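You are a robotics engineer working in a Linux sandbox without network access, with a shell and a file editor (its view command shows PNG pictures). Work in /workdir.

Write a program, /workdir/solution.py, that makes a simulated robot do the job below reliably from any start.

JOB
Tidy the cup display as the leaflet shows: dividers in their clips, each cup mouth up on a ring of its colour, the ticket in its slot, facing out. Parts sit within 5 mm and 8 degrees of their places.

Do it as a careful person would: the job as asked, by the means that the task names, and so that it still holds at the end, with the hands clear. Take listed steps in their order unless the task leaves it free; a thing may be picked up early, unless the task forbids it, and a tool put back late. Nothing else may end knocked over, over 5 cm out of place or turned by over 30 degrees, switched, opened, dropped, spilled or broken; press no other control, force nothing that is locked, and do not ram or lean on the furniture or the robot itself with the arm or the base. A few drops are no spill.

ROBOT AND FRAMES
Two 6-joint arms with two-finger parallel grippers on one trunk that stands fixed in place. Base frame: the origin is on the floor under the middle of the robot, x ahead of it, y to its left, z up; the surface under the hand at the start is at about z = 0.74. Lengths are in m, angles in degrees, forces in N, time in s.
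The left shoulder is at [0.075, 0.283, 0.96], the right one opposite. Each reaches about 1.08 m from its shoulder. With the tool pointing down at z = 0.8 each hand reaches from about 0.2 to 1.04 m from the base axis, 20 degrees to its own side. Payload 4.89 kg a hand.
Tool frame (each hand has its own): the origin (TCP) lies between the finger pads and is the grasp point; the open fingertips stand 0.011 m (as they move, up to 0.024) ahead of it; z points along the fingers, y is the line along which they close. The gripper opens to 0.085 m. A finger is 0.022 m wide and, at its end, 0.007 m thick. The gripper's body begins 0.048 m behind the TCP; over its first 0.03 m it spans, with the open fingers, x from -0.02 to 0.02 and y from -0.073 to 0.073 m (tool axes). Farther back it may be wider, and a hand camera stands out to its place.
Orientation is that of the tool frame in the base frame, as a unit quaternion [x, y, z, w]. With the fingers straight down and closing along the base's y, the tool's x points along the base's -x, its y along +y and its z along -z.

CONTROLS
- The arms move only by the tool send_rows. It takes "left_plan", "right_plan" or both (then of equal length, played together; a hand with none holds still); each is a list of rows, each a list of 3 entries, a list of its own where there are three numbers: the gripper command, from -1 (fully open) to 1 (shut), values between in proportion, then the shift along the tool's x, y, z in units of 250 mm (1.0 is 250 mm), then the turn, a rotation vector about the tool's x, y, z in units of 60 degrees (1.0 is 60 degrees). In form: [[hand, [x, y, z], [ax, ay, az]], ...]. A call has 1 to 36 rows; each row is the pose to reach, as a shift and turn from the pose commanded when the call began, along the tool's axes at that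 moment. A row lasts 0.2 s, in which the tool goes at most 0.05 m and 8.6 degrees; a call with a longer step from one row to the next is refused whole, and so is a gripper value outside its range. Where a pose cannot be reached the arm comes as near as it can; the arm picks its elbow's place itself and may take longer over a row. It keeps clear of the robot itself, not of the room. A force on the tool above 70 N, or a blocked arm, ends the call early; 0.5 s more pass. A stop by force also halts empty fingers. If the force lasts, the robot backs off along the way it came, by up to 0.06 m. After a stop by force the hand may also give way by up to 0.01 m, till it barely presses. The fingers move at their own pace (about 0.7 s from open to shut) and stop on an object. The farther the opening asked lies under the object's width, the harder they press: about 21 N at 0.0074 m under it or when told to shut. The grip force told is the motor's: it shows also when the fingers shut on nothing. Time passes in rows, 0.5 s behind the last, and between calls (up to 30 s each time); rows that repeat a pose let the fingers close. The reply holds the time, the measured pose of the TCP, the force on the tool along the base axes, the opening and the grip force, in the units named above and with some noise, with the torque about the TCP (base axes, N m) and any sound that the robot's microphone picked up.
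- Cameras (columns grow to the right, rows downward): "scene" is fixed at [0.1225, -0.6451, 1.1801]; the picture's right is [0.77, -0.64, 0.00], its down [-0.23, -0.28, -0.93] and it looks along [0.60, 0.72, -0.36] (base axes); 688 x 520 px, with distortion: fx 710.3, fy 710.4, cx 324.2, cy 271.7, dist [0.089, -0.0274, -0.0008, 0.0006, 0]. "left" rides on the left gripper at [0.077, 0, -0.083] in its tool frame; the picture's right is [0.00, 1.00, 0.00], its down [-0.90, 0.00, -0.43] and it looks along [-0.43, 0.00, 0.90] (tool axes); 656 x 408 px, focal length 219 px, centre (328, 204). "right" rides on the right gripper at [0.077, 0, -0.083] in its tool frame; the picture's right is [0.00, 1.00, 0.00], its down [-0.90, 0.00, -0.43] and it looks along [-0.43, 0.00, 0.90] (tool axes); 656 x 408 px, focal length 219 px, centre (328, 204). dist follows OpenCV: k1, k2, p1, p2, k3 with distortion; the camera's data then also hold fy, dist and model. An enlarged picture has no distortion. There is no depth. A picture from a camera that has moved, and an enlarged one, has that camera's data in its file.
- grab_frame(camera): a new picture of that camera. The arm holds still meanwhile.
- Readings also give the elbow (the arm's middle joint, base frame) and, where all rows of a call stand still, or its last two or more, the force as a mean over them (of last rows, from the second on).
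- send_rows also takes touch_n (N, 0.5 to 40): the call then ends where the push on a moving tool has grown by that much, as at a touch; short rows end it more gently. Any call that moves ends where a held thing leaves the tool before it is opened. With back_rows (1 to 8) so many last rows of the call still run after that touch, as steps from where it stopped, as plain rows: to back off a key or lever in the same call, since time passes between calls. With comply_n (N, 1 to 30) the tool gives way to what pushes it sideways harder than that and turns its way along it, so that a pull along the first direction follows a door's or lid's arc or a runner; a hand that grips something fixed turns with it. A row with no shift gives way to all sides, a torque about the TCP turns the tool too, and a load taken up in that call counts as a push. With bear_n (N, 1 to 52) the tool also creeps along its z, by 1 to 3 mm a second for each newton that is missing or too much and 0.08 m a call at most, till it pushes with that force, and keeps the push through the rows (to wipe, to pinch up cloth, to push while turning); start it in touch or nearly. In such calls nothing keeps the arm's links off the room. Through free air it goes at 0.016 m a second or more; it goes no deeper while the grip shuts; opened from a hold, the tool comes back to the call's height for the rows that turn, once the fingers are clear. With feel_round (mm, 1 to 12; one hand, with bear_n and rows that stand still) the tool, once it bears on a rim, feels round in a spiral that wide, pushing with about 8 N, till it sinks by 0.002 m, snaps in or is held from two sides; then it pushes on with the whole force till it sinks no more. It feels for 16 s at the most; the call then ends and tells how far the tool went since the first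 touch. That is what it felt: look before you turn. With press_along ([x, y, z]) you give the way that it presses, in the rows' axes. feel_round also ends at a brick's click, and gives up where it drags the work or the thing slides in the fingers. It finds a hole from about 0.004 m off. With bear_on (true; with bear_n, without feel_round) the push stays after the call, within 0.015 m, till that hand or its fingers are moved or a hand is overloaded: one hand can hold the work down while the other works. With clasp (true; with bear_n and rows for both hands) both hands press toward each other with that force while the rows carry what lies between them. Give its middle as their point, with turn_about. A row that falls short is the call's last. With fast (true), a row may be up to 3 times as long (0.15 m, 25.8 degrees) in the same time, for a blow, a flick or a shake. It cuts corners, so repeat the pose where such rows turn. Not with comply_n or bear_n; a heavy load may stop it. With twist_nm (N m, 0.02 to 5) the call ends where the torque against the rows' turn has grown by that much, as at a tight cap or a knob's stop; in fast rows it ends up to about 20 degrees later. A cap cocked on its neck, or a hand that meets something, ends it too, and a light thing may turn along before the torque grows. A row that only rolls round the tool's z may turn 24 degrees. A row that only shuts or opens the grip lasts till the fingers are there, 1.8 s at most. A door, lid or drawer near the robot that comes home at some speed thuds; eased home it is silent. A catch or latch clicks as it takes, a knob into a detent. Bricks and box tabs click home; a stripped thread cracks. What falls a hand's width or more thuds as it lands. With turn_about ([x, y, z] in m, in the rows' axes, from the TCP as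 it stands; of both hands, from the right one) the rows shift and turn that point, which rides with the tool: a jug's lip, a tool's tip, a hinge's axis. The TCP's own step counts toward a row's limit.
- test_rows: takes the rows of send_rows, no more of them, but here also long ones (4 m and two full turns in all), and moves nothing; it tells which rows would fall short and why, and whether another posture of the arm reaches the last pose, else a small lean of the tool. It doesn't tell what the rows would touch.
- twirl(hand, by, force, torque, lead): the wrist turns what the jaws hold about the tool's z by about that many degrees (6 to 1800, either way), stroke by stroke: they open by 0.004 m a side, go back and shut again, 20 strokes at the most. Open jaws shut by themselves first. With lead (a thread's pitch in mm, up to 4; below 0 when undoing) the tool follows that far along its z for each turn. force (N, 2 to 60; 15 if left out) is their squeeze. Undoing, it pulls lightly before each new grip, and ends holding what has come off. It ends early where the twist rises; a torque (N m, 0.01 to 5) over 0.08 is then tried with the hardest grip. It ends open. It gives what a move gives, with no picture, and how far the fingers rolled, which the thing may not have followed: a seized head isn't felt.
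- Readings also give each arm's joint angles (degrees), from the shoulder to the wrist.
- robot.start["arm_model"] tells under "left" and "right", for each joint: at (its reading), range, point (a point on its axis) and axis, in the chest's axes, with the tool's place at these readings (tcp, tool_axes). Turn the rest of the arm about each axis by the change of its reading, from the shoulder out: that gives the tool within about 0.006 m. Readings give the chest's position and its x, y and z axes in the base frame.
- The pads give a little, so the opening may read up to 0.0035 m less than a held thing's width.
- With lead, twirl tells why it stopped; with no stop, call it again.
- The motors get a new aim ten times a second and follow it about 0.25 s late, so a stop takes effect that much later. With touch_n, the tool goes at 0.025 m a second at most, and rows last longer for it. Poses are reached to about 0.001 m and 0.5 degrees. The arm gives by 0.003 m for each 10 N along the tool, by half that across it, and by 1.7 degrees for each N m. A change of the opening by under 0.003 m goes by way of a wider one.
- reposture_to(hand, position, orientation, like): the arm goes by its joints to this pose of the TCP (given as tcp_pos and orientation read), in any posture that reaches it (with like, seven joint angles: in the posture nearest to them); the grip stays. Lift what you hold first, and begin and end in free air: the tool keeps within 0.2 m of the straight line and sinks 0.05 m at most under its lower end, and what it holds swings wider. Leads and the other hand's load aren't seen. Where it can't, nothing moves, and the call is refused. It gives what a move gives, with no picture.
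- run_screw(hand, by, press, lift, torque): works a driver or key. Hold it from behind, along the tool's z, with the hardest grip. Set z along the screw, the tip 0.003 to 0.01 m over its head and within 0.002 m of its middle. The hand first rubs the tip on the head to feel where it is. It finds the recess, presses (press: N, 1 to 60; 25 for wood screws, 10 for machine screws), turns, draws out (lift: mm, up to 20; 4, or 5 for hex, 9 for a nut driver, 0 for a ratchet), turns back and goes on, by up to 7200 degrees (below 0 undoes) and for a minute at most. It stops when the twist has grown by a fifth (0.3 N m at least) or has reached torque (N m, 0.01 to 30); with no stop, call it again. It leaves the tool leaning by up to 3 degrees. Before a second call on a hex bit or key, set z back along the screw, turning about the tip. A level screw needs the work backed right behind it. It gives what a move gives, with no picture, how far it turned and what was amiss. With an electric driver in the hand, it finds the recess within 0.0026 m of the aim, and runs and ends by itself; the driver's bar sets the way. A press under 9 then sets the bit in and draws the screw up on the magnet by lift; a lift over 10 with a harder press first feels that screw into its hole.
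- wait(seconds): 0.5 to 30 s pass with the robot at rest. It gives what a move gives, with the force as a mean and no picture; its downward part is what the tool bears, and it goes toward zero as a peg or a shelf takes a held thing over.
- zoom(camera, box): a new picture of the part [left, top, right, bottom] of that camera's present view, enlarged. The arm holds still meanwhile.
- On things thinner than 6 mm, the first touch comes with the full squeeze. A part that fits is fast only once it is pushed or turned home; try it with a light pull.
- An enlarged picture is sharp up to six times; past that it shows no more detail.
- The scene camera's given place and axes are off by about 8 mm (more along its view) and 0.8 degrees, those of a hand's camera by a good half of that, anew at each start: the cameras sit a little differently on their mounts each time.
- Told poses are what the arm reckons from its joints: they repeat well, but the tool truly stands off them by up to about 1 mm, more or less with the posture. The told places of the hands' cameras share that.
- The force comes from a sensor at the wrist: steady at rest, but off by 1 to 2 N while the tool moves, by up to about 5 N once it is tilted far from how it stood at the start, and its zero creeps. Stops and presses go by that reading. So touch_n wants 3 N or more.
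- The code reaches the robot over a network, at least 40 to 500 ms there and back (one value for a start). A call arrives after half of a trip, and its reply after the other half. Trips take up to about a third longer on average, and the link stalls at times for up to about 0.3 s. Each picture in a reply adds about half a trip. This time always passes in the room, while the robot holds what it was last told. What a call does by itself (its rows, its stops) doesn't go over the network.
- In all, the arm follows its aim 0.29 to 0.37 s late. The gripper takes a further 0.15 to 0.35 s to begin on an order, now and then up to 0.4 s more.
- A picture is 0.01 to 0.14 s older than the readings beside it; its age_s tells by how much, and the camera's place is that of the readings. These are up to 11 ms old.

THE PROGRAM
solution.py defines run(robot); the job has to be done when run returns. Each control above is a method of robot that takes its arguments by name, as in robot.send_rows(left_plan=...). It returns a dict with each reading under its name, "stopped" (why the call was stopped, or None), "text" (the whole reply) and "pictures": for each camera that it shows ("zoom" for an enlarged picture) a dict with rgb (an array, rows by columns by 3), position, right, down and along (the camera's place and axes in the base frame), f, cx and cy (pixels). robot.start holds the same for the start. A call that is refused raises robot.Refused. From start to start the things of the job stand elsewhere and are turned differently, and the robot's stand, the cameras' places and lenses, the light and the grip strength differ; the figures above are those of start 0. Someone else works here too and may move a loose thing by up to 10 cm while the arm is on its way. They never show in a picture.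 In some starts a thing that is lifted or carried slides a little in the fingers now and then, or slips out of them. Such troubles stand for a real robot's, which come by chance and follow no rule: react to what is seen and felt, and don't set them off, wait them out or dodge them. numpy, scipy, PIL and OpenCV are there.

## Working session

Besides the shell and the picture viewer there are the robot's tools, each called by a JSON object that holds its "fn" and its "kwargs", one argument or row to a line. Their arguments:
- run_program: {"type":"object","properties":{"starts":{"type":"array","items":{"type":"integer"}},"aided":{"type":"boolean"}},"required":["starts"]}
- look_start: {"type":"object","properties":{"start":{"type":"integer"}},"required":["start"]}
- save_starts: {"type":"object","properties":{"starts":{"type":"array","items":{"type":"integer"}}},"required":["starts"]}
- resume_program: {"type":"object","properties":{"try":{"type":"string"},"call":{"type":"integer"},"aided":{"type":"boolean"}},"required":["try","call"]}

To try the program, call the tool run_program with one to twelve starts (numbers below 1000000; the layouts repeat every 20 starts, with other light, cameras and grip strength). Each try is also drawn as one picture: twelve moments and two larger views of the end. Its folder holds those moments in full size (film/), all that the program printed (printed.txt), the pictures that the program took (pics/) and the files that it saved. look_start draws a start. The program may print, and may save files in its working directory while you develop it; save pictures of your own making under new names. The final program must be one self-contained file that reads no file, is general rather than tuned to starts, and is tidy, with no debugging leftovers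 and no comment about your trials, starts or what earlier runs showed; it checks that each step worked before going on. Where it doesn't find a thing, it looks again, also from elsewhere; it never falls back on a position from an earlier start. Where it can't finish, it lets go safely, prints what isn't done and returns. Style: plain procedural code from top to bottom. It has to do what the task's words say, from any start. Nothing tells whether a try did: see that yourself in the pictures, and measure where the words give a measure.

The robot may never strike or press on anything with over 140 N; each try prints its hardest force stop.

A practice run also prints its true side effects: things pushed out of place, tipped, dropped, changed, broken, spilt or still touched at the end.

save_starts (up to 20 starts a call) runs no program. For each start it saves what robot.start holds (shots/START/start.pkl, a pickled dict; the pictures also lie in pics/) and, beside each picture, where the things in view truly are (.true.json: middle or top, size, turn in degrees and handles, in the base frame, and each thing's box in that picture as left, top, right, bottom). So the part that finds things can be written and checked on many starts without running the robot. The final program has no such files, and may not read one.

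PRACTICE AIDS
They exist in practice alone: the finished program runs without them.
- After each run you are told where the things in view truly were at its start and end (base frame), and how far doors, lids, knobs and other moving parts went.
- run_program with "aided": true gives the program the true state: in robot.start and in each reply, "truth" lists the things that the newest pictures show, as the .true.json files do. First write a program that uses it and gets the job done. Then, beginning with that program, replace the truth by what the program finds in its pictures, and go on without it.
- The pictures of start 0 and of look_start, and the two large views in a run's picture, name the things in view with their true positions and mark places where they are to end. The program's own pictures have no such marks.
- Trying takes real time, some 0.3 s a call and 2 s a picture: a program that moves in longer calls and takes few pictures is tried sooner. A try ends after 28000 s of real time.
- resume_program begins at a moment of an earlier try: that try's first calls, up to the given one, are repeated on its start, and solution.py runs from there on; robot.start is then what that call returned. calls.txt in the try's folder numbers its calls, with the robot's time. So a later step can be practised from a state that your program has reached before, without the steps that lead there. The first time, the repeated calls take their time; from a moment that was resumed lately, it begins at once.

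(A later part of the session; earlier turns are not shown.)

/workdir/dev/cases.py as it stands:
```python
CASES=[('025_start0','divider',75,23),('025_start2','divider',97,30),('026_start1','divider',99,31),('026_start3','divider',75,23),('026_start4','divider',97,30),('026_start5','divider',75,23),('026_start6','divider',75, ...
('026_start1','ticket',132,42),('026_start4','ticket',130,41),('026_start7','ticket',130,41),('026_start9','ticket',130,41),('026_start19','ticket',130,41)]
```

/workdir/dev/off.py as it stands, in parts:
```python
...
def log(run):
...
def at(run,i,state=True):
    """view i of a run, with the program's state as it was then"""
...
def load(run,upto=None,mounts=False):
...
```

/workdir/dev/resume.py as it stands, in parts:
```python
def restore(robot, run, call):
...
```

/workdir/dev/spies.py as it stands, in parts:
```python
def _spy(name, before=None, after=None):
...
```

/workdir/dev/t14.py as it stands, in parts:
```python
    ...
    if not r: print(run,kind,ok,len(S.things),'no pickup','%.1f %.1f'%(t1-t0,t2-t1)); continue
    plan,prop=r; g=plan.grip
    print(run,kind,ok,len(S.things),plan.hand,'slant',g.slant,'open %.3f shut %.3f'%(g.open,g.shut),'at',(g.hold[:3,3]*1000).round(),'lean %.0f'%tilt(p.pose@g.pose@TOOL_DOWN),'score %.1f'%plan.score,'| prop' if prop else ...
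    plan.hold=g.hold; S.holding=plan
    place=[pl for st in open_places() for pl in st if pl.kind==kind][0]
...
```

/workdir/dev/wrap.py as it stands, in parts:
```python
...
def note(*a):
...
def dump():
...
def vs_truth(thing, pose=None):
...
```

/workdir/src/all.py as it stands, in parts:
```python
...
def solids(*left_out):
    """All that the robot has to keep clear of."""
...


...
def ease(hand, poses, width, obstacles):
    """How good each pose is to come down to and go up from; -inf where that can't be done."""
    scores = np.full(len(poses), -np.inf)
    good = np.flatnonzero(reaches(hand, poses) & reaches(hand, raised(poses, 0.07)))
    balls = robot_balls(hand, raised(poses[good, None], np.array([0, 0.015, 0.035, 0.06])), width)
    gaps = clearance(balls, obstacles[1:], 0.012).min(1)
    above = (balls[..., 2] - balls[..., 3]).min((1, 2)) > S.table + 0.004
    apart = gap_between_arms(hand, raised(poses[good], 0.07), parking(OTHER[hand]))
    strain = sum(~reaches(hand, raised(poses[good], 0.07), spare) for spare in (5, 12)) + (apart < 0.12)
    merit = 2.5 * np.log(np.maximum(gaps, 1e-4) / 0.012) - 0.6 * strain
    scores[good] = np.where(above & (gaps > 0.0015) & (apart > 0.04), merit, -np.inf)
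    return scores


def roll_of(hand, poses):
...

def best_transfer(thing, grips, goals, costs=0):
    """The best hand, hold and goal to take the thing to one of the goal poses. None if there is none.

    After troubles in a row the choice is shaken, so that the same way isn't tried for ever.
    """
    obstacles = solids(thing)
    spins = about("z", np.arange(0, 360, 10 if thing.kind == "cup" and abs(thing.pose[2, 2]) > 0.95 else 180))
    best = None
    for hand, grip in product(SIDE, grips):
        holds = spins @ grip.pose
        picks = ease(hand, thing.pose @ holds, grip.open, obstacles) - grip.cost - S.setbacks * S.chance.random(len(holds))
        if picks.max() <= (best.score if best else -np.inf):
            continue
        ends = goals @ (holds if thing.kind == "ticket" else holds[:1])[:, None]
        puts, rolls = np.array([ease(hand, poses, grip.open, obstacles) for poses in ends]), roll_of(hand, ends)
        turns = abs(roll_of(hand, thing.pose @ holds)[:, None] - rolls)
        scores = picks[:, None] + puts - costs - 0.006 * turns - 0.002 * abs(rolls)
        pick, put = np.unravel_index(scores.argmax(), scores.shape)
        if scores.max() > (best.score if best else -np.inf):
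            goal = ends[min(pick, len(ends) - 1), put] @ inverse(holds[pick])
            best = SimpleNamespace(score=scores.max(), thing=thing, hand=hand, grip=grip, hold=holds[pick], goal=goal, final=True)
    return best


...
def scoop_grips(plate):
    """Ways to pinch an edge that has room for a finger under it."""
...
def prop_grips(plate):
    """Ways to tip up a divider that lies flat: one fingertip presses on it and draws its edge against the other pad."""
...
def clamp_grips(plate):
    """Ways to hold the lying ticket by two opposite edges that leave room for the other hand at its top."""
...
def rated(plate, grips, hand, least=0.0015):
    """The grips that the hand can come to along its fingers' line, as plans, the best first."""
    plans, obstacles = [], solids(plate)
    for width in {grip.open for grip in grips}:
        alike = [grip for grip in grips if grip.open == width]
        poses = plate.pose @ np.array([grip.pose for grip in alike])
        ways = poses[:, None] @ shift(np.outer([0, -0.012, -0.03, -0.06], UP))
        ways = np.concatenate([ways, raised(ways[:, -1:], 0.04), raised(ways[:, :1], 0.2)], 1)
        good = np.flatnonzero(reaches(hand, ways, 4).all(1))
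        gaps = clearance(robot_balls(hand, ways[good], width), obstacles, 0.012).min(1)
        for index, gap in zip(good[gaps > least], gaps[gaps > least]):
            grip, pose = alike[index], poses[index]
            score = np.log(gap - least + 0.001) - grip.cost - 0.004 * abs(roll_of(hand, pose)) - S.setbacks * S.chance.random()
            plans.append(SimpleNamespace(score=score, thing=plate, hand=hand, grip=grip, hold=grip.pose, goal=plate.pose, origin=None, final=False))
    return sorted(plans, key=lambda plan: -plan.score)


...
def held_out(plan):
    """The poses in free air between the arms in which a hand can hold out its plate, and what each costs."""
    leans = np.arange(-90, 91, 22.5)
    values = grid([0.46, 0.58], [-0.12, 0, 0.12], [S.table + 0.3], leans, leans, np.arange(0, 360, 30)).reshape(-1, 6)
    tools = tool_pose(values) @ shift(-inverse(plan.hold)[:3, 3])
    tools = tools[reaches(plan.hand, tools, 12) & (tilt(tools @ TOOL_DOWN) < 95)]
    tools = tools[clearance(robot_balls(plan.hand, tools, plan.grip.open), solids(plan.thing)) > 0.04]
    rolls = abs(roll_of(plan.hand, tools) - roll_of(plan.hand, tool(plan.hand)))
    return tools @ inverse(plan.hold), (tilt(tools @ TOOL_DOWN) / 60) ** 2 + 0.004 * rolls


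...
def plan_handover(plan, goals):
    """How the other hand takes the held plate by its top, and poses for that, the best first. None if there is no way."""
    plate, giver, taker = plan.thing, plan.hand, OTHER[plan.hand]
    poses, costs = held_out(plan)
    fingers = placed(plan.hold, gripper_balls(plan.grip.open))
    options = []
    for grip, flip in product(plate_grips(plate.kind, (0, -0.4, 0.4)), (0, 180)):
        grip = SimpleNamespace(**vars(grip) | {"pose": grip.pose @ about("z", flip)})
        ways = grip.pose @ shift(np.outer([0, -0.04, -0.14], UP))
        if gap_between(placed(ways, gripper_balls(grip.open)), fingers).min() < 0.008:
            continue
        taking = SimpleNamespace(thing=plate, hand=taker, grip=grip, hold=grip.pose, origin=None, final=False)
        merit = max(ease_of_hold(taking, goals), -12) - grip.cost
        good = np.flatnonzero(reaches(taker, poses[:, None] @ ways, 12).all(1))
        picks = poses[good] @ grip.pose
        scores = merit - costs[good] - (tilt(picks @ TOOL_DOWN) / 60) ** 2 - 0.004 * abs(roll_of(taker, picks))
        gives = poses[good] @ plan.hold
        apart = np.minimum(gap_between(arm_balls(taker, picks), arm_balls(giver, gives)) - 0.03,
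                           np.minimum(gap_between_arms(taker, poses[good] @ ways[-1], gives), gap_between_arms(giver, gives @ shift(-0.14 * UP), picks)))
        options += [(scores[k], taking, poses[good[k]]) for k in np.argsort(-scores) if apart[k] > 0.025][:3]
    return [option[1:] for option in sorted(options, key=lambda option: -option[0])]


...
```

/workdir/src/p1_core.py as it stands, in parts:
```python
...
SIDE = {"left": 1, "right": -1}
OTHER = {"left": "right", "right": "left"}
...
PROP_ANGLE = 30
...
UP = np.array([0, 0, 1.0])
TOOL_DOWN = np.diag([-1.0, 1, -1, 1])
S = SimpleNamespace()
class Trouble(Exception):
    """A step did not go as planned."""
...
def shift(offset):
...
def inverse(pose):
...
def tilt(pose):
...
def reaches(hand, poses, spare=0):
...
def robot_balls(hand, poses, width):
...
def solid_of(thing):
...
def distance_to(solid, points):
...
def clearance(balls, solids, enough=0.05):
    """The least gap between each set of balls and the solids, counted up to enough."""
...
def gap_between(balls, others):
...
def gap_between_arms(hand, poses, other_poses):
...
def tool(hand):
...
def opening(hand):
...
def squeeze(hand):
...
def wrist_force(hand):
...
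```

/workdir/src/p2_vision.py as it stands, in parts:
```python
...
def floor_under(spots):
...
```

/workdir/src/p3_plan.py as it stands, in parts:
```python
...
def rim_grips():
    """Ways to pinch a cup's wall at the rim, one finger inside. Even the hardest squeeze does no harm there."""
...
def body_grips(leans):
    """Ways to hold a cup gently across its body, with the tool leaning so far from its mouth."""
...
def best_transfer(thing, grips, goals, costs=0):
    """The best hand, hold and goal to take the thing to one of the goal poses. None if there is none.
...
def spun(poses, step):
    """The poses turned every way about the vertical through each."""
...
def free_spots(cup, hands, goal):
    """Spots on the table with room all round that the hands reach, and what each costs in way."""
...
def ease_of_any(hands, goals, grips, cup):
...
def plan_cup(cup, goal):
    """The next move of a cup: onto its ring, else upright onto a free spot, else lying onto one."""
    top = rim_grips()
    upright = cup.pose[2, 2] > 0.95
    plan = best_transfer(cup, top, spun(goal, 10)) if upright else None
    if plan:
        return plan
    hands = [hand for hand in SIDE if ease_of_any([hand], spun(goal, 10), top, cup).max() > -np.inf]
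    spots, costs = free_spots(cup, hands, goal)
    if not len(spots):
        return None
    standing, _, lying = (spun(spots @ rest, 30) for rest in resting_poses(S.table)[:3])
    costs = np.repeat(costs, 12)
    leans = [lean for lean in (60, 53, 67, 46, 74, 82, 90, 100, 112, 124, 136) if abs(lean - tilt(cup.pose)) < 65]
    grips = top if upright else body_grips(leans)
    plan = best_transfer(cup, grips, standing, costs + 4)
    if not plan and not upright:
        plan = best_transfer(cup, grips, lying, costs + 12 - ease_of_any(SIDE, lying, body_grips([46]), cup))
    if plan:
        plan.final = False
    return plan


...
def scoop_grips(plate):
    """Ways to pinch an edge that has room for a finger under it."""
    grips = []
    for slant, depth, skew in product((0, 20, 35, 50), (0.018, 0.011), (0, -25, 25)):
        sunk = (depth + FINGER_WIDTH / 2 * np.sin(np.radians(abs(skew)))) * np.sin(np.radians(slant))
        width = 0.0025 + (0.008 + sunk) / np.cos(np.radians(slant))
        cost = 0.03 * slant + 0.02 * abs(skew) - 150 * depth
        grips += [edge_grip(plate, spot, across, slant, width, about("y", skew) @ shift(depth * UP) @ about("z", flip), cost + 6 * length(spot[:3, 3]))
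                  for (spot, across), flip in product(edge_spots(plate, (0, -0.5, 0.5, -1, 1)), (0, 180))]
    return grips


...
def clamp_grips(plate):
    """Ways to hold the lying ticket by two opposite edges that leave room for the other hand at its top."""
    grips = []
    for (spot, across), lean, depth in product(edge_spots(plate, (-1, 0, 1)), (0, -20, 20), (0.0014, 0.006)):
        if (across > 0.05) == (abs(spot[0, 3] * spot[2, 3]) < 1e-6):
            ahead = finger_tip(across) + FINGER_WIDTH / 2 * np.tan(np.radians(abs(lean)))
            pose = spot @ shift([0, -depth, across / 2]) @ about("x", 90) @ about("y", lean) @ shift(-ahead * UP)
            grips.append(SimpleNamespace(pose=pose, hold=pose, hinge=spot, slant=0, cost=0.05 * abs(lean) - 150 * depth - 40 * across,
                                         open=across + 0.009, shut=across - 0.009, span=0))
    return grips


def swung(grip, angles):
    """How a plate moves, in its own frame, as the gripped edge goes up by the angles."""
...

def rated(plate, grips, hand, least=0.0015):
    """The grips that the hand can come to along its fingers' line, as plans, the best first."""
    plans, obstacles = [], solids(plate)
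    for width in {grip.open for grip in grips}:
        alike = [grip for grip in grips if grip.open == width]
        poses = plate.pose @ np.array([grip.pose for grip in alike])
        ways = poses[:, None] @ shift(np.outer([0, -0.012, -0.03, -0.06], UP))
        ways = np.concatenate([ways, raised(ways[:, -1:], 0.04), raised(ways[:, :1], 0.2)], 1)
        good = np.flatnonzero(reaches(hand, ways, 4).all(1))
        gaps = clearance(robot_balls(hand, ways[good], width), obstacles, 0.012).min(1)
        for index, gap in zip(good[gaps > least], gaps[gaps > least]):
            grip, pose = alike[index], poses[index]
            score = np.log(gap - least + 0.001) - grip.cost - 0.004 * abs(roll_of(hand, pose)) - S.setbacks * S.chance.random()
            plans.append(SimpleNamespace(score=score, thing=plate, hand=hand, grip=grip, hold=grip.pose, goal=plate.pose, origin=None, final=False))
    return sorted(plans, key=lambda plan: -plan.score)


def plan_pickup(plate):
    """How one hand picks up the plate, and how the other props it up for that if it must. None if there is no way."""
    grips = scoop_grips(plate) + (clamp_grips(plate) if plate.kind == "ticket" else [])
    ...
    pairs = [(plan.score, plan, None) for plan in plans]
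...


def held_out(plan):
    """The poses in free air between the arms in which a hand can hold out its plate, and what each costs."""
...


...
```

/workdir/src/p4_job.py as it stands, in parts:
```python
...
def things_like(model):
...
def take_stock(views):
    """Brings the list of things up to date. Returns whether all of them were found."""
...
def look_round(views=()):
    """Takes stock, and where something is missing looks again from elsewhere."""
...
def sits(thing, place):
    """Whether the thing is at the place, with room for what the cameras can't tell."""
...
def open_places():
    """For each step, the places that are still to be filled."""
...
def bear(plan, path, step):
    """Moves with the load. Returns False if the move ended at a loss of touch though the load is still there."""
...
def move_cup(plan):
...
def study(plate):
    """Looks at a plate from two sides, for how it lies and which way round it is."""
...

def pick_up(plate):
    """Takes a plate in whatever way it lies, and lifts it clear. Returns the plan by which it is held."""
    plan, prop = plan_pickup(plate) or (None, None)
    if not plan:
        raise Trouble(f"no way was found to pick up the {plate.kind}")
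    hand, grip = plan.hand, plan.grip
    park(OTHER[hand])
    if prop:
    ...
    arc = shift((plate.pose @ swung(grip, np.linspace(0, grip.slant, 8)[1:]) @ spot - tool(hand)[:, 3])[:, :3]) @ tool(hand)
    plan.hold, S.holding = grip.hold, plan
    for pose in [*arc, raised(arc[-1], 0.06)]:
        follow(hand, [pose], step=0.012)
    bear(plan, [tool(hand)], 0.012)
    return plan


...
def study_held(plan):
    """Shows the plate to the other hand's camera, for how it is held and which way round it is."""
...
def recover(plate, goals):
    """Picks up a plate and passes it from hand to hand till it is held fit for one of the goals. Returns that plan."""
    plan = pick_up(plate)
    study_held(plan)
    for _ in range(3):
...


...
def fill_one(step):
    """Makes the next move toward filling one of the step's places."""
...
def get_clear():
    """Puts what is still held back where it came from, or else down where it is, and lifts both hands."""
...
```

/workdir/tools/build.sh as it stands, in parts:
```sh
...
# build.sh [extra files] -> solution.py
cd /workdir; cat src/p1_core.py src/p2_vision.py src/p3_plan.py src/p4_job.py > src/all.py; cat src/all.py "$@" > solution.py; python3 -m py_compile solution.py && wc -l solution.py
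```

```bash
cd /workdir/dev; cat > t15.py <<'E'
from off import *
from cases import CASES
ims=[]
for k in (1,10,11,14,15,16):
    run,kind,call,i=CASES[k]
    V=[at(run,k) for k in range(i,i+10)]
    for t in S.things:
        if t.kind!='cup': t.read=True
    take_stock(V)
    p=[t for t in S.things if t.kind==kind and not t.read][0]
    print(run,kind,p.pose[:3,3],'tilt',tilt(p.pose).round(1),'pitch',np.degrees(np.arcsin(p.pose[2,0])).round(1),'table',S.table)
    obs=solids(p)
    for g in (prop_grips(p) if kind=='divider' else clamp_grips(p)+[g for g in scoop_grips(p) if g.slant==0 and g.pose[2,3]>0.02][:8])[::2]:
        pose=p.pose@g.pose
        row=[]
        for hand in SIDE:
            ways=pose@shift(np.outer([0,-0.012,-0.03,-0.06],UP))
            b=robot_balls(hand,ways,g.open)
            gaps=[clearance(b,[o],0.012).min() for o in obs]
            j=int(np.argmin(gaps))
            row.append((bool(reaches(hand,ways,4).all()),round(gaps[j]*1000,1),j,obs[j].cup))
        print('   ',(pose[:3,3]*1000).round(),row)
E
python3 t15.py
```

```text
025_start2 divider [ 0.636 -0.15   0.741] tilt 89.8 pitch -1.1 table 0.7402391345865781
    [ 636. -158.  755.] [(True, np.float64(-26.7), 30, True), (True, np.float64(-26.7), 30, True)]
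    [ 608. -155.  755.] [(True, np.float64(-22.9), 30, True), (True, np.float64(-22.9), 30, True)]
    [ 663. -161.  754.] [(True, np.float64(-12.4), 30, True), (True, np.float64(-12.4), 30, True)]
    [ 581. -152.  756.] [(True, np.float64(-18.2), 22, True), (True, np.float64(-18.2), 22, True)]
    [ 690. -164.  754.] [(True, np.float64(-1.0), 0, False), (True, np.float64(-1.0), 0, False)]
    [ 637. -143.  755.] [(True, np.float64(-18.4), 30, True), (True, np.float64(-18.4), 30, True)]
    [ 665. -146.  754.] [(True, np.float64(-7.8), 30, True), (True, np.float64(-7.8), 30, True)]
    [ 610. -140.  755.] [(True, np.float64(-15.2), 30, True), (True, np.float64(-15.2), 30, True)]
    [ 692. -149.  754.] [(True, np.float64(-6.5), 12, False), (True, np.float64(-6.5), 12, False)]
    [ 582. -136.  756.] [(True, np.float64(-8.4), 12, False), (True, np.float64(-8.4), 12, False)]
026_start10 divider [ 0.672 -0.198  0.745] tilt 86.4 pitch -0.6 table 0.74014585573148
    [ 672. -205.  760.] [(True, np.float64(-14.8), 30, True), (True, np.float64(-14.8), 30, True)]
    [ 645. -204.  760.] [(True, np.float64(-16.9), 30, True), (True, np.float64(-16.9), 30, True)]
    [ 700. -206.  759.] [(True, np.float64(-8.4), 8, False), (True, np.float64(-8.4), 8, False)]
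    [ 617. -204.  760.] [(True, np.float64(-6.7), 8, False), (True, np.float64(-6.7), 8, False)]
    [ 727. -206.  759.] [(True, np.float64(-8.5), 8, False), (True, np.float64(-8.5), 8, False)]
    [ 673. -189.  759.] [(True, np.float64(-20.9), 30, True), (False, np.float64(-20.9), 30, True)]
    [ 700. -190.  758.] [(True, np.float64(1.0), 0, False), (False, np.float64(1.0), 0, False)]
    [ 645. -189.  759.] [(True, np.float64(-22.3), 30, True), (False, np.float64(-22.3), 30, True)]
    [ 728. -191.  758.] [(True, np.float64(-13.9), 29, True), (False, np.float64(-13.9), 29, True)]
    [ 617. -188.  759.] [(True, np.float64(-10.8), 30, True), (False, np.float64(-10.8), 30, True)]
026_start19 divider [ 0.607 -0.031  0.762] tilt 91.1 pitch 4.3 table 0.7401572712037879
    [606. -39. 775.] [(True, np.float64(-8.8), 20, False), (True, np.float64(-8.8), 20, False)]
    [578. -39. 773.] [(True, np.float64(-8.9), 20, False), (True, np.float64(-8.9), 20, False)]
    [633. -40. 777.] [(True, np.float64(-8.6), 20, False), (True, np.float64(-8.6), 20, False)]
    [551. -38. 771.] [(True, np.float64(-7.0), 20, False), (True, np.float64(-7.0), 20, False)]
    [661. -40. 779.] [(True, np.float64(-6.5), 20, False), (True, np.float64(-6.5), 20, False)]
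    [606. -24. 776.] [(True, np.float64(-6.1), 20, False), (True, np.float64(-6.1), 20, False)]
    [634. -24. 778.] [(True, np.float64(-4.0), 20, False), (True, np.float64(-4.0), 20, False)]
    [579. -23. 774.] [(True, np.float64(-8.2), 20, False), (True, np.float64(-8.2), 20, False)]
    [661. -25. 780.] [(True, np.float64(-5.8), 20, False), (True, np.float64(-5.8), 20, False)]
    [551. -22. 772.] [(True, np.float64(-8.0), 20, False), (True, np.float64(-8.0), 20, False)]
026_start7 ticket [0.602 0.006 0.775] tilt 2.0 pitch -0.7 table 0.7406780953073022
    [580.  27. 776.] [(False, np.float64(-96.0), 0, False), (False, np.float64(-40.0), 27, True)]
    [571.  29. 776.] [(False, np.float64(-116.3), 0, False), (False, np.float64(-44.9), 27, True)]
    [589.  29. 776.] [(False, np.float64(-56.8), 22, True), (False, np.float64(-57.3), 22, True)]
    [624.  27. 775.] [(False, np.float64(-94.0), 0, False), (False, np.float64(-44.2), 22, True)]
    [615.  29. 775.] [(False, np.float64(-116.9), 0, False), (False, np.float64(-71.0), 27, True)]
    [633.  29. 775.] [(False, np.float64(-52.2), 25, True), (False, np.float64(-51.7), 25, True)]
    [602.  21. 775.] [(False, np.float64(-102.0), 0, False), (False, np.float64(-32.3), 13, False)]
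    [602.  23. 782.] [(False, np.float64(-4.8), 20, False), (False, np.float64(-4.8), 20, False)]
    [602.  24. 768.] [(False, np.float64(-128.9), 0, False), (False, np.float64(-135.8), 0, False)]
    [624.  27. 775.] [(False, np.float64(-94.0), 0, False), (False, np.float64(-44.2), 22, True)]
    [633.  29. 775.] [(False, np.float64(-52.2), 25, True), (False, np.float64(-51.7), 25, True)]
    [615.  29. 775.] [(False, np.float64(-116.9), 0, False), (False, np.float64(-71.0), 27, True)]
    [580.  27. 776.] [(False, np.float64(-96.0), 0, False), (False, np.float64(-40.0), 27, True)]
    [589.  29. 776.] [(False, np.float64(-56.8), 22, True), (False, np.float64(-57.3), 22, True)]
    [571.  29. 776.] [(False, np.float64(-116.3), 0, False), (False, np.float64(-44.9), 27, True)]
    [602.  21. 775.] [(False, np.float64(-102.0), 0, False), (False, np.float64(-64.4), 0, False)]
    [602.  24. 768.] [(False, np.float64(-128.9), 0, False), (False, np.float64(-135.8), 0, False)]
    [602.  23. 782.] [(False, np.float64(-25.4), 12, False), (False, np.float64(-25.4), 12, False)]
    [602.   6. 802.] [(True, np.float64(-5.3), 14, False), (True, np.float64(-5.3), 14, False)]
    [591.   6. 802.] [(True, np.float64(-4.9), 14, False), (True, np.float64(-4.9), 14, False)]
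    [613.   6. 802.] [(True, np.float64(-5.7), 14, False), (True, np.float64(-5.7), 14, False)]
    [580.   6. 802.] [(True, np.float64(-4.5), 14, False), (True, np.float64(-4.5), 14, False)]
026_start9 ticket [ 0.6   -0.203  0.742] tilt 93.5 pitch -0.6 table 0.7407100491689391
    [ 579. -206.  763.] [(True, np.float64(-6.5), 9, False), (True, np.float64(-6.5), 9, False)]
    [ 570. -207.  766.] [(True, np.float64(-8.0), 28, True), (True, np.float64(-8.0), 28, True)]
    [ 588. -206.  765.] [(True, np.float64(-5.7), 9, False), (True, np.float64(-5.7), 9, False)]
    [ 622. -203.  763.] [(True, np.float64(-6.6), 9, False), (True, np.float64(-6.6), 9, False)]
    [ 613. -204.  765.] [(True, np.float64(-6.0), 9, False), (True, np.float64(-6.0), 9, False)]
    [ 631. -203.  765.] [(False, np.float64(-12.1), 30, True), (True, np.float64(-12.1), 30, True)]
    [ 600. -204.  757.] [(True, np.float64(-19.6), 30, True), (True, np.float64(-19.6), 30, True)]
    [ 601. -212.  759.] [(False, np.float64(-17.4), 30, True), (True, np.float64(-17.4), 30, True)]
    [ 600. -198.  760.] [(True, np.float64(-13.1), 30, True), (True, np.float64(-13.1), 30, True)]
    [ 622. -203.  763.] [(True, np.float64(-6.6), 9, False), (False, np.float64(-6.6), 9, False)]
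    [ 631. -203.  765.] [(False, np.float64(-12.1), 30, True), (False, np.float64(-12.1), 30, True)]
    [ 613. -204.  765.] [(True, np.float64(-6.0), 9, False), (False, np.float64(-6.0), 9, False)]
    [ 579. -206.  763.] [(True, np.float64(-6.5), 9, False), (False, np.float64(-6.5), 9, False)]
    [ 588. -206.  765.] [(True, np.float64(-5.7), 9, False), (False, np.float64(-5.7), 9, False)]
    [ 570. -207.  766.] [(True, np.float64(-8.0), 28, True), (False, np.float64(-8.0), 28, True)]
    [ 600. -204.  757.] [(True, np.float64(-19.6), 30, True), (True, np.float64(-19.6), 30, True)]
    [ 600. -198.  760.] [(True, np.float64(-13.1), 30, True), (True, np.float64(-13.1), 30, True)]
    [ 601. -212.  759.] [(False, np.float64(-17.4), 30, True), (True, np.float64(-17.4), 30, True)]
    [ 602. -231.  741.] [(False, np.float64(-179.7), 5, False), (False, np.float64(-179.8), 5, False)]
    [ 591. -231.  741.] [(False, np.float64(-180.4), 5, False), (False, np.float64(-180.5), 5, False)]
    [ 613. -230.  741.] [(False, np.float64(-179.0), 5, False), (False, np.float64(-179.1), 5, False)]
    [ 580. -232.  741.] [(False, np.float64(-181.1), 5, False), (False, np.float64(-181.2), 5, False)]
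026_start19 ticket [ 0.741 -0.117  0.742] tilt 95.7 pitch -2.9 table 0.7401572712037879
    [ 721. -123.  764.] [(True, np.float64(-9.7), 24, True), (True, np.float64(-9.7), 24, True)]
    [ 712. -125.  767.] [(True, np.float64(-12.9), 30, True), (True, np.float64(-12.9), 30, True)]
    [ 730. -122.  766.] [(False, np.float64(-15.7), 24, True), (True, np.float64(-15.7), 24, True)]
    [ 764. -114.  762.] [(False, np.float64(-12.3), 24, True), (True, np.float64(-12.3), 24, True)]
    [ 755. -116.  765.] [(True, np.float64(-11.5), 24, True), (True, np.float64(-11.5), 24, True)]
    [ 773. -113.  764.] [(False, np.float64(-7.8), 24, True), (True, np.float64(-7.8), 24, True)]
    [ 742. -118.  757.] [(True, np.float64(-12.5), 30, True), (True, np.float64(-12.5), 30, True)]
    [ 743. -125.  759.] [(False, np.float64(-13.2), 30, True), (True, np.float64(-13.2), 30, True)]
    [ 741. -112.  761.] [(True, np.float64(-9.4), 30, True), (True, np.float64(-9.4), 30, True)]
    [ 764. -114.  762.] [(False, np.float64(-12.3), 24, True), (False, np.float64(-12.3), 24, True)]
    [ 773. -113.  764.] [(False, np.float64(-41.3), 1, False), (False, np.float64(-41.3), 1, False)]
    [ 755. -116.  765.] [(True, np.float64(-11.5), 24, True), (False, np.float64(-11.5), 24, True)]
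    [ 721. -123.  764.] [(True, np.float64(-9.7), 24, True), (False, np.float64(-9.7), 24, True)]
    [ 730. -122.  766.] [(False, np.float64(-15.7), 24, True), (False, np.float64(-15.7), 24, True)]
    [ 712. -125.  767.] [(True, np.float64(-12.9), 30, True), (False, np.float64(-12.9), 30, True)]
    [ 742. -118.  757.] [(True, np.float64(-12.5), 30, True), (True, np.float64(-12.5), 30, True)]
    [ 741. -112.  761.] [(True, np.float64(-9.4), 30, True), (True, np.float64(-9.4), 30, True)]
    [ 743. -125.  759.] [(False, np.float64(-13.2), 30, True), (True, np.float64(-13.2), 30, True)]
    [ 746. -144.  740.] [(False, np.float64(-106.6), 5, False), (False, np.float64(-122.5), 5, False)]
    [ 735. -146.  741.] [(False, np.float64(-108.8), 5, False), (False, np.float64(-121.9), 5, False)]
    [ 757. -142.  740.] [(False, np.float64(-104.4), 5, False), (False, np.float64(-123.1), 5, False)]
    [ 725. -148.  742.] [(False, np.float64(-111.0), 5, False), (False, np.float64(-121.3), 5, False)]
```

```bash
cd /workdir; cat > tools/sub.py <<'E'
def sub(path, old, new, count=1):
    s=open(path).read(); assert s.count(old)>=1, (path, old); open(path,'w').write(s.replace(old,new,count))
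P1,P2,P3,P4=['/workdir/src/'+n for n in ('p1_core.py','p2_vision.py','p3_plan.py','p4_job.py')]
E
python3 - <<'E'
import sys; sys.path.insert(0,'tools')
from sub import *
sub(P3,'''    """The next move of a cup: onto its ring, else upright onto a free spot, else lying onto one."""
    top = rim_grips()
    upright = cup.pose[2, 2] > 0.95
    plan = best_transfer(cup, top, spun(goal, 10)) if upright else None
    if plan:
        return plan
    hands = [hand for hand in SIDE if ease_of_any([hand], spun(goal, 10), top, cup).max() > -np.inf]
    spots, costs = free_spots(cup, hands, goal)
''','''    """The next move of a cup: onto its ring if it can, else to where a hand that reaches the ring gets it."""
    plan = best_transfer(cup, rim_grips(), spun(goal, 10)) if cup.pose[2, 2] > 0.95 else None
    return plan or plan_aside(cup, [hand for hand in SIDE if ease_of_any([hand], spun(goal, 10), rim_grips(), cup).max() > -np.inf], goal)


def plan_aside(cup, hands, goal):
    """A move of a cup to a free spot that the hands reach: upright if it can, else lying."""
    upright = cup.pose[2, 2] > 0.95
    spots, costs = free_spots(cup, hands, goal)
''')
sub(P3,"grips = top if upright else body_grips(leans)","grips = rim_grips() if upright else body_grips(leans)")
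sub(P3,"product((0, 20, 35, 50), (0.018, 0.011), (0, -25, 25))","product((0, 20, 35, 50), (0.018, 0.012, 0.008), (0, -25, 25))")
sub(P3,"cost = 0.03 * slant + 0.02 * abs(skew) - 150 * depth","cost = 0.03 * slant + 0.02 * abs(skew) + 0.035 / depth")
sub(P3,"cost=0.05 * abs(lean) - 150 * depth - 40 * across","cost=0.05 * abs(lean) - 150 * depth - 40 * across + 6")
sub(P3,'''def rated(plate, grips, hand, least=0.0015):''','''def rated(plate, grips, hand):''')
sub(P3,'''        for index, gap in zip(good[gaps > least], gaps[gaps > least]):
            grip, pose = alike[index], poses[index]
            score = np.log(gap - least + 0.001) - grip.cost''','''        for index, gap in zip(good[gaps > -0.001], gaps[gaps > -0.001]):
            grip, pose = alike[index], poses[index]
            score = 1.5 * np.log(gap + 0.002) - grip.cost''')
s=open(P3).read()
a=s.index("def plan_pickup(plate):"); b=s.index("def held_out(plan):")
s=s[:a]+'''def plan_propped(plate, prop):
    """How the other hand picks up a divider that is propped up as planned. None if there is no way."""
    pose, flat = plate.pose @ swung(prop.grip, PROP_ANGLE), plate.pose
    there = pose @ prop.hold
    balls = robot_balls(prop.hand, there, prop.grip.open)
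    if not reaches(prop.hand, there, 4) or clearance(balls, solids(plate)) < 0.002:
        return None
    plate.pose = pose
    plans = rated(plate, scoop_grips(plate), OTHER[prop.hand])
    plate.pose = flat
    for plan in plans[:150]:
        pick = pose @ plan.hold
        if gap_between_arms(plan.hand, pick @ shift(-0.06 * UP), there) > 0.02 < gap_between(robot_balls(plan.hand, pick, plan.grip.open), balls):
            plan.score, plan.prop = plan.score + prop.score + 6, prop
            return plan
    return None


def plan_pickup(plate):
    """The best plan to pick up a plate as it lies, or None."""
    grips = scoop_grips(plate) + (clamp_grips(plate) if plate.kind == "ticket" else [])
    plans = [plan for hand in SIDE for plan in rated(plate, grips, hand)[:1]]
    if plate.kind == "divider" and abs(plate.pose[2, 1]) > 0.98:
        plans += [plan_propped(plate, prop) for hand in SIDE for prop in rated(plate, prop_grips(plate), hand)[:6]]
    return max(filter(None, plans), key=lambda plan: plan.score, default=None)


'''+s[b:]
s=s.replace("hold=grip.pose, goal=plate.pose, origin=None, final=False))","hold=grip.pose, origin=None, final=False, prop=None))")
open(P3,'w').write(s)
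sub(P4,'''def pick_up(plate):
    """Takes a plate in whatever way it lies, and lifts it clear. Returns the plan by which it is held."""
    plan, prop = plan_pickup(plate) or (None, None)
    if not plan:
        raise Trouble(f"no way was found to pick up the {plate.kind}")
    hand, grip = plan.hand, plan.grip
''','''def make_room(plate):
    """Sets cups aside, the nearest first, till there is a plan to pick up the plate. Returns that plan."""
    for _ in range(6):
        plan = plan_pickup(plate)
        if plan:
            return plan
        cups = [(distance_to(solid_of(plate), cup.pose[:3, 3]), cup) for cup in S.things if cup.kind == "cup"]
        moves = (plan_aside(cup, SIDE, cup.pose) for gap, cup in sorted(cups, key=lambda pair: pair[0]) if gap < 0.09)
        aside = next(filter(None, moves), None)
        if not aside:
            break
        move_cup(aside)
        study(plate)
    raise Trouble(f"no way was found to pick up the {plate.kind}")


def pick_up(plan):
    """Takes a plate as it lies, swings its edge up till it is flat between the pads, and lifts it clear."""
    plate, hand, grip, prop = plan.thing, plan.hand, plan.grip, plan.prop
''')
sub(P4,'''    bear(plan, [tool(hand)], 0.012)
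    return plan
''','''    bear(plan, [tool(hand)], 0.012)
''')
sub(P4,'''    plan = pick_up(plate)
    study_held(plan)''','''    plan = make_room(plate)
    pick_up(plan)
    study_held(plan)''')
sub(P4,"plan.hold, S.holding = grip.hold, plan","plan.hold, plan.goal, S.holding = grip.hold, plate.pose, plan")
E
cat >> dev/spies.py <<'E'
def _hold(p): return f"hold {np.round(p.hold[:3,3]*1000,1)} lean {tilt(p.hold @ TOOL_DOWN):.0f}"
_spy('pick_up', lambda p: note('== PICKUP', p.thing.kind, p.hand, 'slant', p.grip.slant, 'open', round(p.grip.open, 4), 'shut', p.grip.shut, np.round(p.grip.hold[:3,3]*1000), f"toollean {tilt(p.thing.pose @ p.hold @ TOOL_DOWN):.0f} score {p.score:.1f}", 'prop', p.prop and np.round(p.prop.hold[:3,3]*1000), vs_truth(p.thing)),
     lambda r, p: note('   lifted', opening(p.hand), squeeze(p.hand), wrist_force(p.hand)))
_spy('reach_in', None, lambda r, p, *a: note('   reached', p.hand, np.round((inverse(p.thing.pose @ p.hold) @ tool(p.hand))[:3,3]*1000,1), wrist_force(p.hand), vs_truth(p.thing)))
_spy('prop_up', None, lambda r, p: note('   propped', opening(p.hand), squeeze(p.hand), wrist_force(p.hand)))
_spy('study_held', None, lambda r, p: note('   studied', _hold(p), vs_truth(p.thing)))
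_spy('hand_over', None, lambda r, p, g: note('   handed', r.hand, _hold(r), opening(r.hand), squeeze(r.hand), wrist_force(r.hand)))
_spy('back_off', lambda p: note('   back_off', p.hand, opening(p.hand), squeeze(p.hand), wrist_force(p.hand), '| other', opening(OTHER[p.hand]), squeeze(OTHER[p.hand]), wrist_force(OTHER[p.hand])))
_spy('read_print', None, lambda r, p, *a: note('   read', p.read))
E
cat > dev/run_case.py <<'E'
def run(robot):
    import json
    run_name, call, kind = json.load(open('/workdir/dev/case.json'))
    restore(robot, run_name, call)
    for t in S.things:
        if t.kind != 'cup': t.read = t.kind == 'divider'
    S.holding, S.setbacks = None, 0
    try:
        look_round()
        for _ in range(4):
            try:
                step = [p for st in open_places() for p in st if p.kind == kind]
                fill_one(step)
                print('PLACED', [sits(t, step[0]) for t in things_like(step[0])])
                break
            except Trouble as trouble:
                S.setbacks += 1
                print('Trouble', trouble); get_clear(); look_round()
    except Exception:
        traceback.print_exc()
    dump()
E
cat > tools/case.sh <<'E'
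#!/bin/bash
cd /workdir; echo "[\"$1\", $2, \"$3\"]" > dev/case.json; tools/build.sh dev/wrap.py dev/spies.py dev/resume.py dev/run_case.py
E
chmod +x tools/case.sh; tools/case.sh 026_start9 97 divider; cat tools/n.sh; cd dev; sed -i 's/plan,prop=r; g/plan,prop=r,r.prop; g/; s/^    plan.hold=g.hold; S.holding=plan/    continue/' t14.py; python3 t14.py
```

```text
1954 solution.py
#!/bin/bash
# n.sh run -> tidy notes
sed 's/Traceback.*Trouble: //; s/; the commanded pose.*//; s/stopped in row/R/; s/the force on the tool changed by as much as was asked/touch/; s/  */ /g; s/true tilt/tt/' /workdir/runs/$1/notes.txt | grep -v "fit shelf" | cut -c1-${2:-165}
025_start0 divider True 12 left slant 0 open 0.011 shut 0.000 at [-92.   0.  51.] lean 90 score -9.6 | prop [ 0.  0. 59.] 3.7 2.4
025_start2 divider True 12 no pickup 4.2 0.3
026_start1 divider True 12 left slant 35 open 0.024 shut 0.000 at [-116.    0.   21.] lean 51 score -14.6   4.3 0.2
026_start3 divider False 11 right slant 20 open 0.018 shut 0.000 at [  0.   0. -51.] lean 46 score -9.3   5.7 0.3
026_start4 divider True 12 left slant 0 open 0.011 shut 0.000 at [-92.   0. -51.] lean 89 score -9.7 | prop [  0.   0. -59.] 4.3 1.4
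026_start5 divider True 12 left slant 0 open 0.011 shut 0.000 at [92.  0. 51.] lean 83 score -11.3 | prop [28.  0. 59.] 4.9 1.8
026_start6 divider True 12 right slant 0 open 0.011 shut 0.000 at [ 0.  0. 51.] lean 4 score -8.7   4.2 0.3
026_start7 divider True 12 left slant 35 open 0.025 shut 0.000 at [111.   0. -32.] lean 54 score -12.2 | prop [  0.   0. -59.] 4.2 2.3
026_start8 divider True 12 left slant 35 open 0.025 shut 0.000 at [  0.   0. -51.] lean 35 score -10.0   4.1 0.3
026_start9 divider True 12 left slant 35 open 0.025 shut 0.000 at [111.   0. -16.] lean 48 score -11.0   5.8 0.3
026_start10 divider True 12 no pickup 6.1 0.3
026_start19 divider True 12 left slant 35 open 0.018 shut 0.000 at [ 46.   0. -61.] lean 54 score -14.7   4.3 0.3
026_start1 ticket True 12 left slant 20 open 0.018 shut 0.000 at [-41.   0.  -8.] lean 55 score -10.3   5.4 0.4
026_start4 ticket True 12 right slant 0 open 0.079 shut 0.061 at [-0. 10. -0.] lean 20 score -11.5   5.3 0.3
026_start7 ticket True 12 left slant 50 open 0.036 shut 0.000 at [-22.   0.  26.] lean 48 score -13.7   5.5 0.3
026_start9 ticket True 12 no pickup 7.3 0.4
026_start19 ticket True 12 no pickup 5.2 0.3
```

```bash
cd /workdir; python3 - <<'E'
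import sys; sys.path.insert(0,'tools')
from sub import *
sub(P3,"plan.score + prop.score + 6, prop","plan.score + prop.score + 4, prop")
sub(P3,'''    if plate.kind == "divider" and abs(plate.pose[2, 1]) > 0.98:''','''    if plate.kind == "divider" and plate.pose[2, 3] < floor_under(plate.pose[None, :3, 3])[0] + 0.016:''')
sub(P3,'''- grip.cost - 0.004 * abs(roll_of(hand, pose)) - S.setbacks''','''- grip.cost - strain(hand, pose) - S.setbacks''')
sub(P3,'''def best_transfer(''','''def strain(hand, poses):
    """How far the poses are from the hand's easy way of pointing down."""
    return (tilt(poses @ TOOL_DOWN) / 60) ** 2 + 0.004 * abs(roll_of(hand, poses))


def best_transfer(''')
sub(P3,'''    rolls = abs(roll_of(plan.hand, tools) - roll_of(plan.hand, tool(plan.hand)))
    return tools @ inverse(plan.hold), (tilt(tools @ TOOL_DOWN) / 60) ** 2 + 0.004 * rolls''','''    return tools @ inverse(plan.hold), strain(plan.hand, tools)''')
sub(P3,"(tilt(picks @ TOOL_DOWN) / 60) ** 2 - 0.004 * abs(roll_of(taker, picks))","strain(taker, picks)")
sub(P3,'''    strain = sum(~reaches''','''    cramped = sum(~reaches''')
sub(P3,"- 0.6 * strain\n","- 0.6 * cramped\n")
E
tools/case.sh 026_start9 97 divider
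```

```text
1958 solution.py
```

{"fn": "resume_program", "kwargs": {
  "try": "026_start9",
  "call": 97,
  "aided": true
}}

```text
start 9: the program ran to its end; ended at 349 s after 64 calls; force stops 0; side effects: none; picture: runs/028_start9/film.png
truly, at the start (base frame, m): cup display shelf middle [0.621, 0.021, 0.766], turned -89.0 degrees; shelf divider middle [0.665, -0.25, 0.791], turned 0.0 degrees; shelf divider middle [0.665, -0.295, 0.791], turned 0.0 degrees; cup price ticket middle [0.645, -0.34, 0.767], turned -180.0 degrees; blue paper cup middle [0.524, 0.204, 0.765], turned -92.0 degrees; orange paper cup middle [0.445, 0.363, 0.771], turned 45.0 degrees; green paper cup middle [0.659, 0.213, 0.771], turned -51.0 degrees; blue paper cup middle [0.536, 0.339, 0.765], turned -174.0 degrees; orange paper cup middle [0.755, 0.209, 0.765], turned 26.0 degrees; green paper cup middle [0.8, 0.323, 0.765], turned -141.0 degrees; green paper cup middle [0.556, -0.177, 0.765], turned -97.0 degrees; blue paper cup middle [0.667, -0.165, 0.771], turned -20.0 degrees; orange paper cup middle [0.762, -0.175, 0.765], turned 80.0 degrees; name plate middle [0.555, -0.51, 0.764], turned -90.0 degrees; figure cassette middle [0.74, -0.54, 0.796], turned -90.0 degrees; top rail middle [0.645, -0.54, 0.758], turned -90.0 degrees
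truly, at the end (base frame, m): cup display shelf middle [0.621, 0.021, 0.766], turned -89.0 degrees; shelf divider middle [0.629, 0.133, 0.797], turned 1.0 degrees; shelf divider middle [0.627, 0.078, 0.771], turned -174.0 degrees; cup price ticket middle [0.645, -0.34, 0.767], turned -180.0 degrees; blue paper cup middle [0.524, 0.204, 0.765], turned -92.0 degrees; orange paper cup middle [0.445, 0.363, 0.771], turned 45.0 degrees; green paper cup middle [0.659, 0.213, 0.771], turned -51.0 degrees; blue paper cup middle [0.536, 0.339, 0.765], turned -174.0 degrees; orange paper cup middle [0.755, 0.209, 0.765], turned 26.0 degrees; green paper cup middle [0.563, -0.199, 0.765], turned -99.0 degrees; blue paper cup middle [0.662, -0.208, 0.771], turned -24.0 degrees; orange paper cup middle [0.771, -0.187, 0.765], turned 107.0 degrees; name plate middle [0.555, -0.51, 0.764], turned -90.0 degrees; square pole middle [0.555, -0.63, 0.788], turned -90.0 degrees; top rail middle [0.645, -0.54, 0.758], turned -90.0 degrees; figure cassette middle [0.74, -0.54, 0.796], turned -90.0 degrees
Trouble a move of the left hand ended early (the arm fell short)
Traceback (most recent call last):
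  File "solution.py", line 1950, in run
    fill_one(step)
    ~~~~~~~~^^^^^^
  File "solution.py", line 1765, in fill_one
    return place_plate(spare, goal)
  File "solution.py", line 1755, in place_plate
    plan = recover((fallen or plates)[0], goals)
  File "solution.py", line 1736, in recover
    plan = hand_over(plan, goals)
  File "solution.py", line 1897, in g
    r = f(*a, **k)
  File "solution.py", line 1722, in hand_over
    back_off(plan)
    ~~~~~~~~^^^^^^
  File "solution.py", line 1897, in g
    r = f(*a, **k)
  File "solution.py", line 1630, in back_off
    move(plan.hand, tool(plan.hand) @ shift(-0.03 * UP), tool(plan.hand) @ shift(-0.14 * UP), step=0.015)
    ~~~~^^^^^^^^^^^^^^^^^^^^^^^^^^^^^^^^^^^^^^^^^^^^^^^^^^^^^^^^^^^^^^^^^^^^^^^^^^^^^^^^^^^^^^^^^^^^^^^^^
  File "solution.py", line 326, in move
    raise Trouble(f"a move of the {hand} hand ended early ({stopped})")
<run_path>.Trouble: a move of the left hand ended early (the arm fell short)

During handling of the above exception, another exception occurred:

Traceback (most recent call last):
  File "solution.py", line 1955, in run
    print('Trouble', trouble); get_clear(); look_round()
                                            ~~~~~~~~~~^^
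  File "solution.py", line 1336, in look_round
    views = list(views) or [view for hand in SIDE for view in table_views(hand)]
                                                              ~~~~~~~~~~~^^^^^^
  File "solution.py", line 1897, in g
    r = f(*a, **k)
  File "solution.py", line 1241, in table_views
    return round_of_views(hand, tool_pose(values))
  File "solution.py", line 1212, in round_of_views
    travel(hand, pose)
    ~~~~~~^^^^^^^^^^^^
  File "solution.py", line 870, in travel
    path = free_route(hand, goal)
  File "solution.py", line 864, in free_route
    raise Trouble(f"the {hand} hand has no free way")
<run_path>.Trouble: the left hand has no free way
```

```bash
cd /workdir; tools/n.sh 028_start9 230 | tail -32
```

```text
[c22 v9 t253] STOCK True 12 [('divider', [0.63, 0.132, 0.797], 0), ('ticket', [0.645, -0.341, 0.767], 1), ('green cup', [0.563, -0.195, 0.766], 83), ('green cup', [0.799, 0.323, 0.766], 83), ('green cup', [0.659, 0.212, 0.772], 0)
[c26 v11 t264] fit divider seen 0.96/85 moved [ 0. 0.2 -0.6] 0.5
[c26 v11 t264] read True
[c26 v11 t264] == PICKUP divider left slant 35 open 0.0249 shut 0 [111. 0. -16.] toollean 49 score -11.9 prop None at [ 634.9 -136.3 756.1] tilt 84.9 | err [ 0.9 -1.3 -0.9] tt 85 yaw -11.0
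[c29 v12 t275] fit divider seen 1.00/69 moved [ 3.1 -0.5 -0.3] 0.0
[c31 v12 t278] reached left [0.2 0.3 0. ] [ 1.4 0.7 -3.2] at [ 638. -136.8 755.8] tilt 84.9 | err [ 4. -1.8 -1.2] tt 85 yaw -11.0
[c41 v12 t291] lifted 0.0027 19.9 [ 1.3 0.6 -4.1]
[c46 v14 t299] fit divider seen 0.97/121 moved [1.6 2.2 3.9] 0.4
[c46 v14 t299] fit divider seen 0.98/121 moved [17.1 2.6 5.1] 7.9
[c46 v14 t299] fit divider seen 0.58/121 moved [-10.7 1.3 -0.2] 5.4
[c46 v14 t299] fit divider seen 0.61/101 moved [8.5 3.8 8.4] 3.2
[c46 v14 t299] fit divider seen 0.25/130 moved [-0.3 0.9 -3.4] 2.9
[c47 v14 t303] studied hold [106.4 0.4 -17.6] lean 90 at [ 461.7 -117.3 1064.8] tilt 89.9 | err [-0.3 0.7 0.8] tt 90 yaw -89.0
[c53 v16 t319] fit divider seen 1.00/88 moved [0.4 0.1 0.1] 0.3
[c55 v16 t323] reached right [-0.1 0.2 0. ] [ 0.3 -0.4 -1.5] at [ 580. 120. 1061.1] tilt 39.6 | err [1. 0. 1.1] tt 40 yaw -153.0
[c56 v16 t324] back_off left 0.0027 20.3 [-0.3 -2.6 -1.3] | other 0.0027 20.0 [ 0.7 -0.9 -1.3]
[c58 v16 t326] !! None ['left hand out of reach, approached as far as the arm can: row 3 (row 3: joint 3 at its end (1 is at the shoulder); short by 0.012 m and 0.0 degrees)']
[c58 v16 t328] TROUBLE a move of the left hand ended early (the arm fell short) | 
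[c59 v16 t328] !! R 5 (right hand): touch
```

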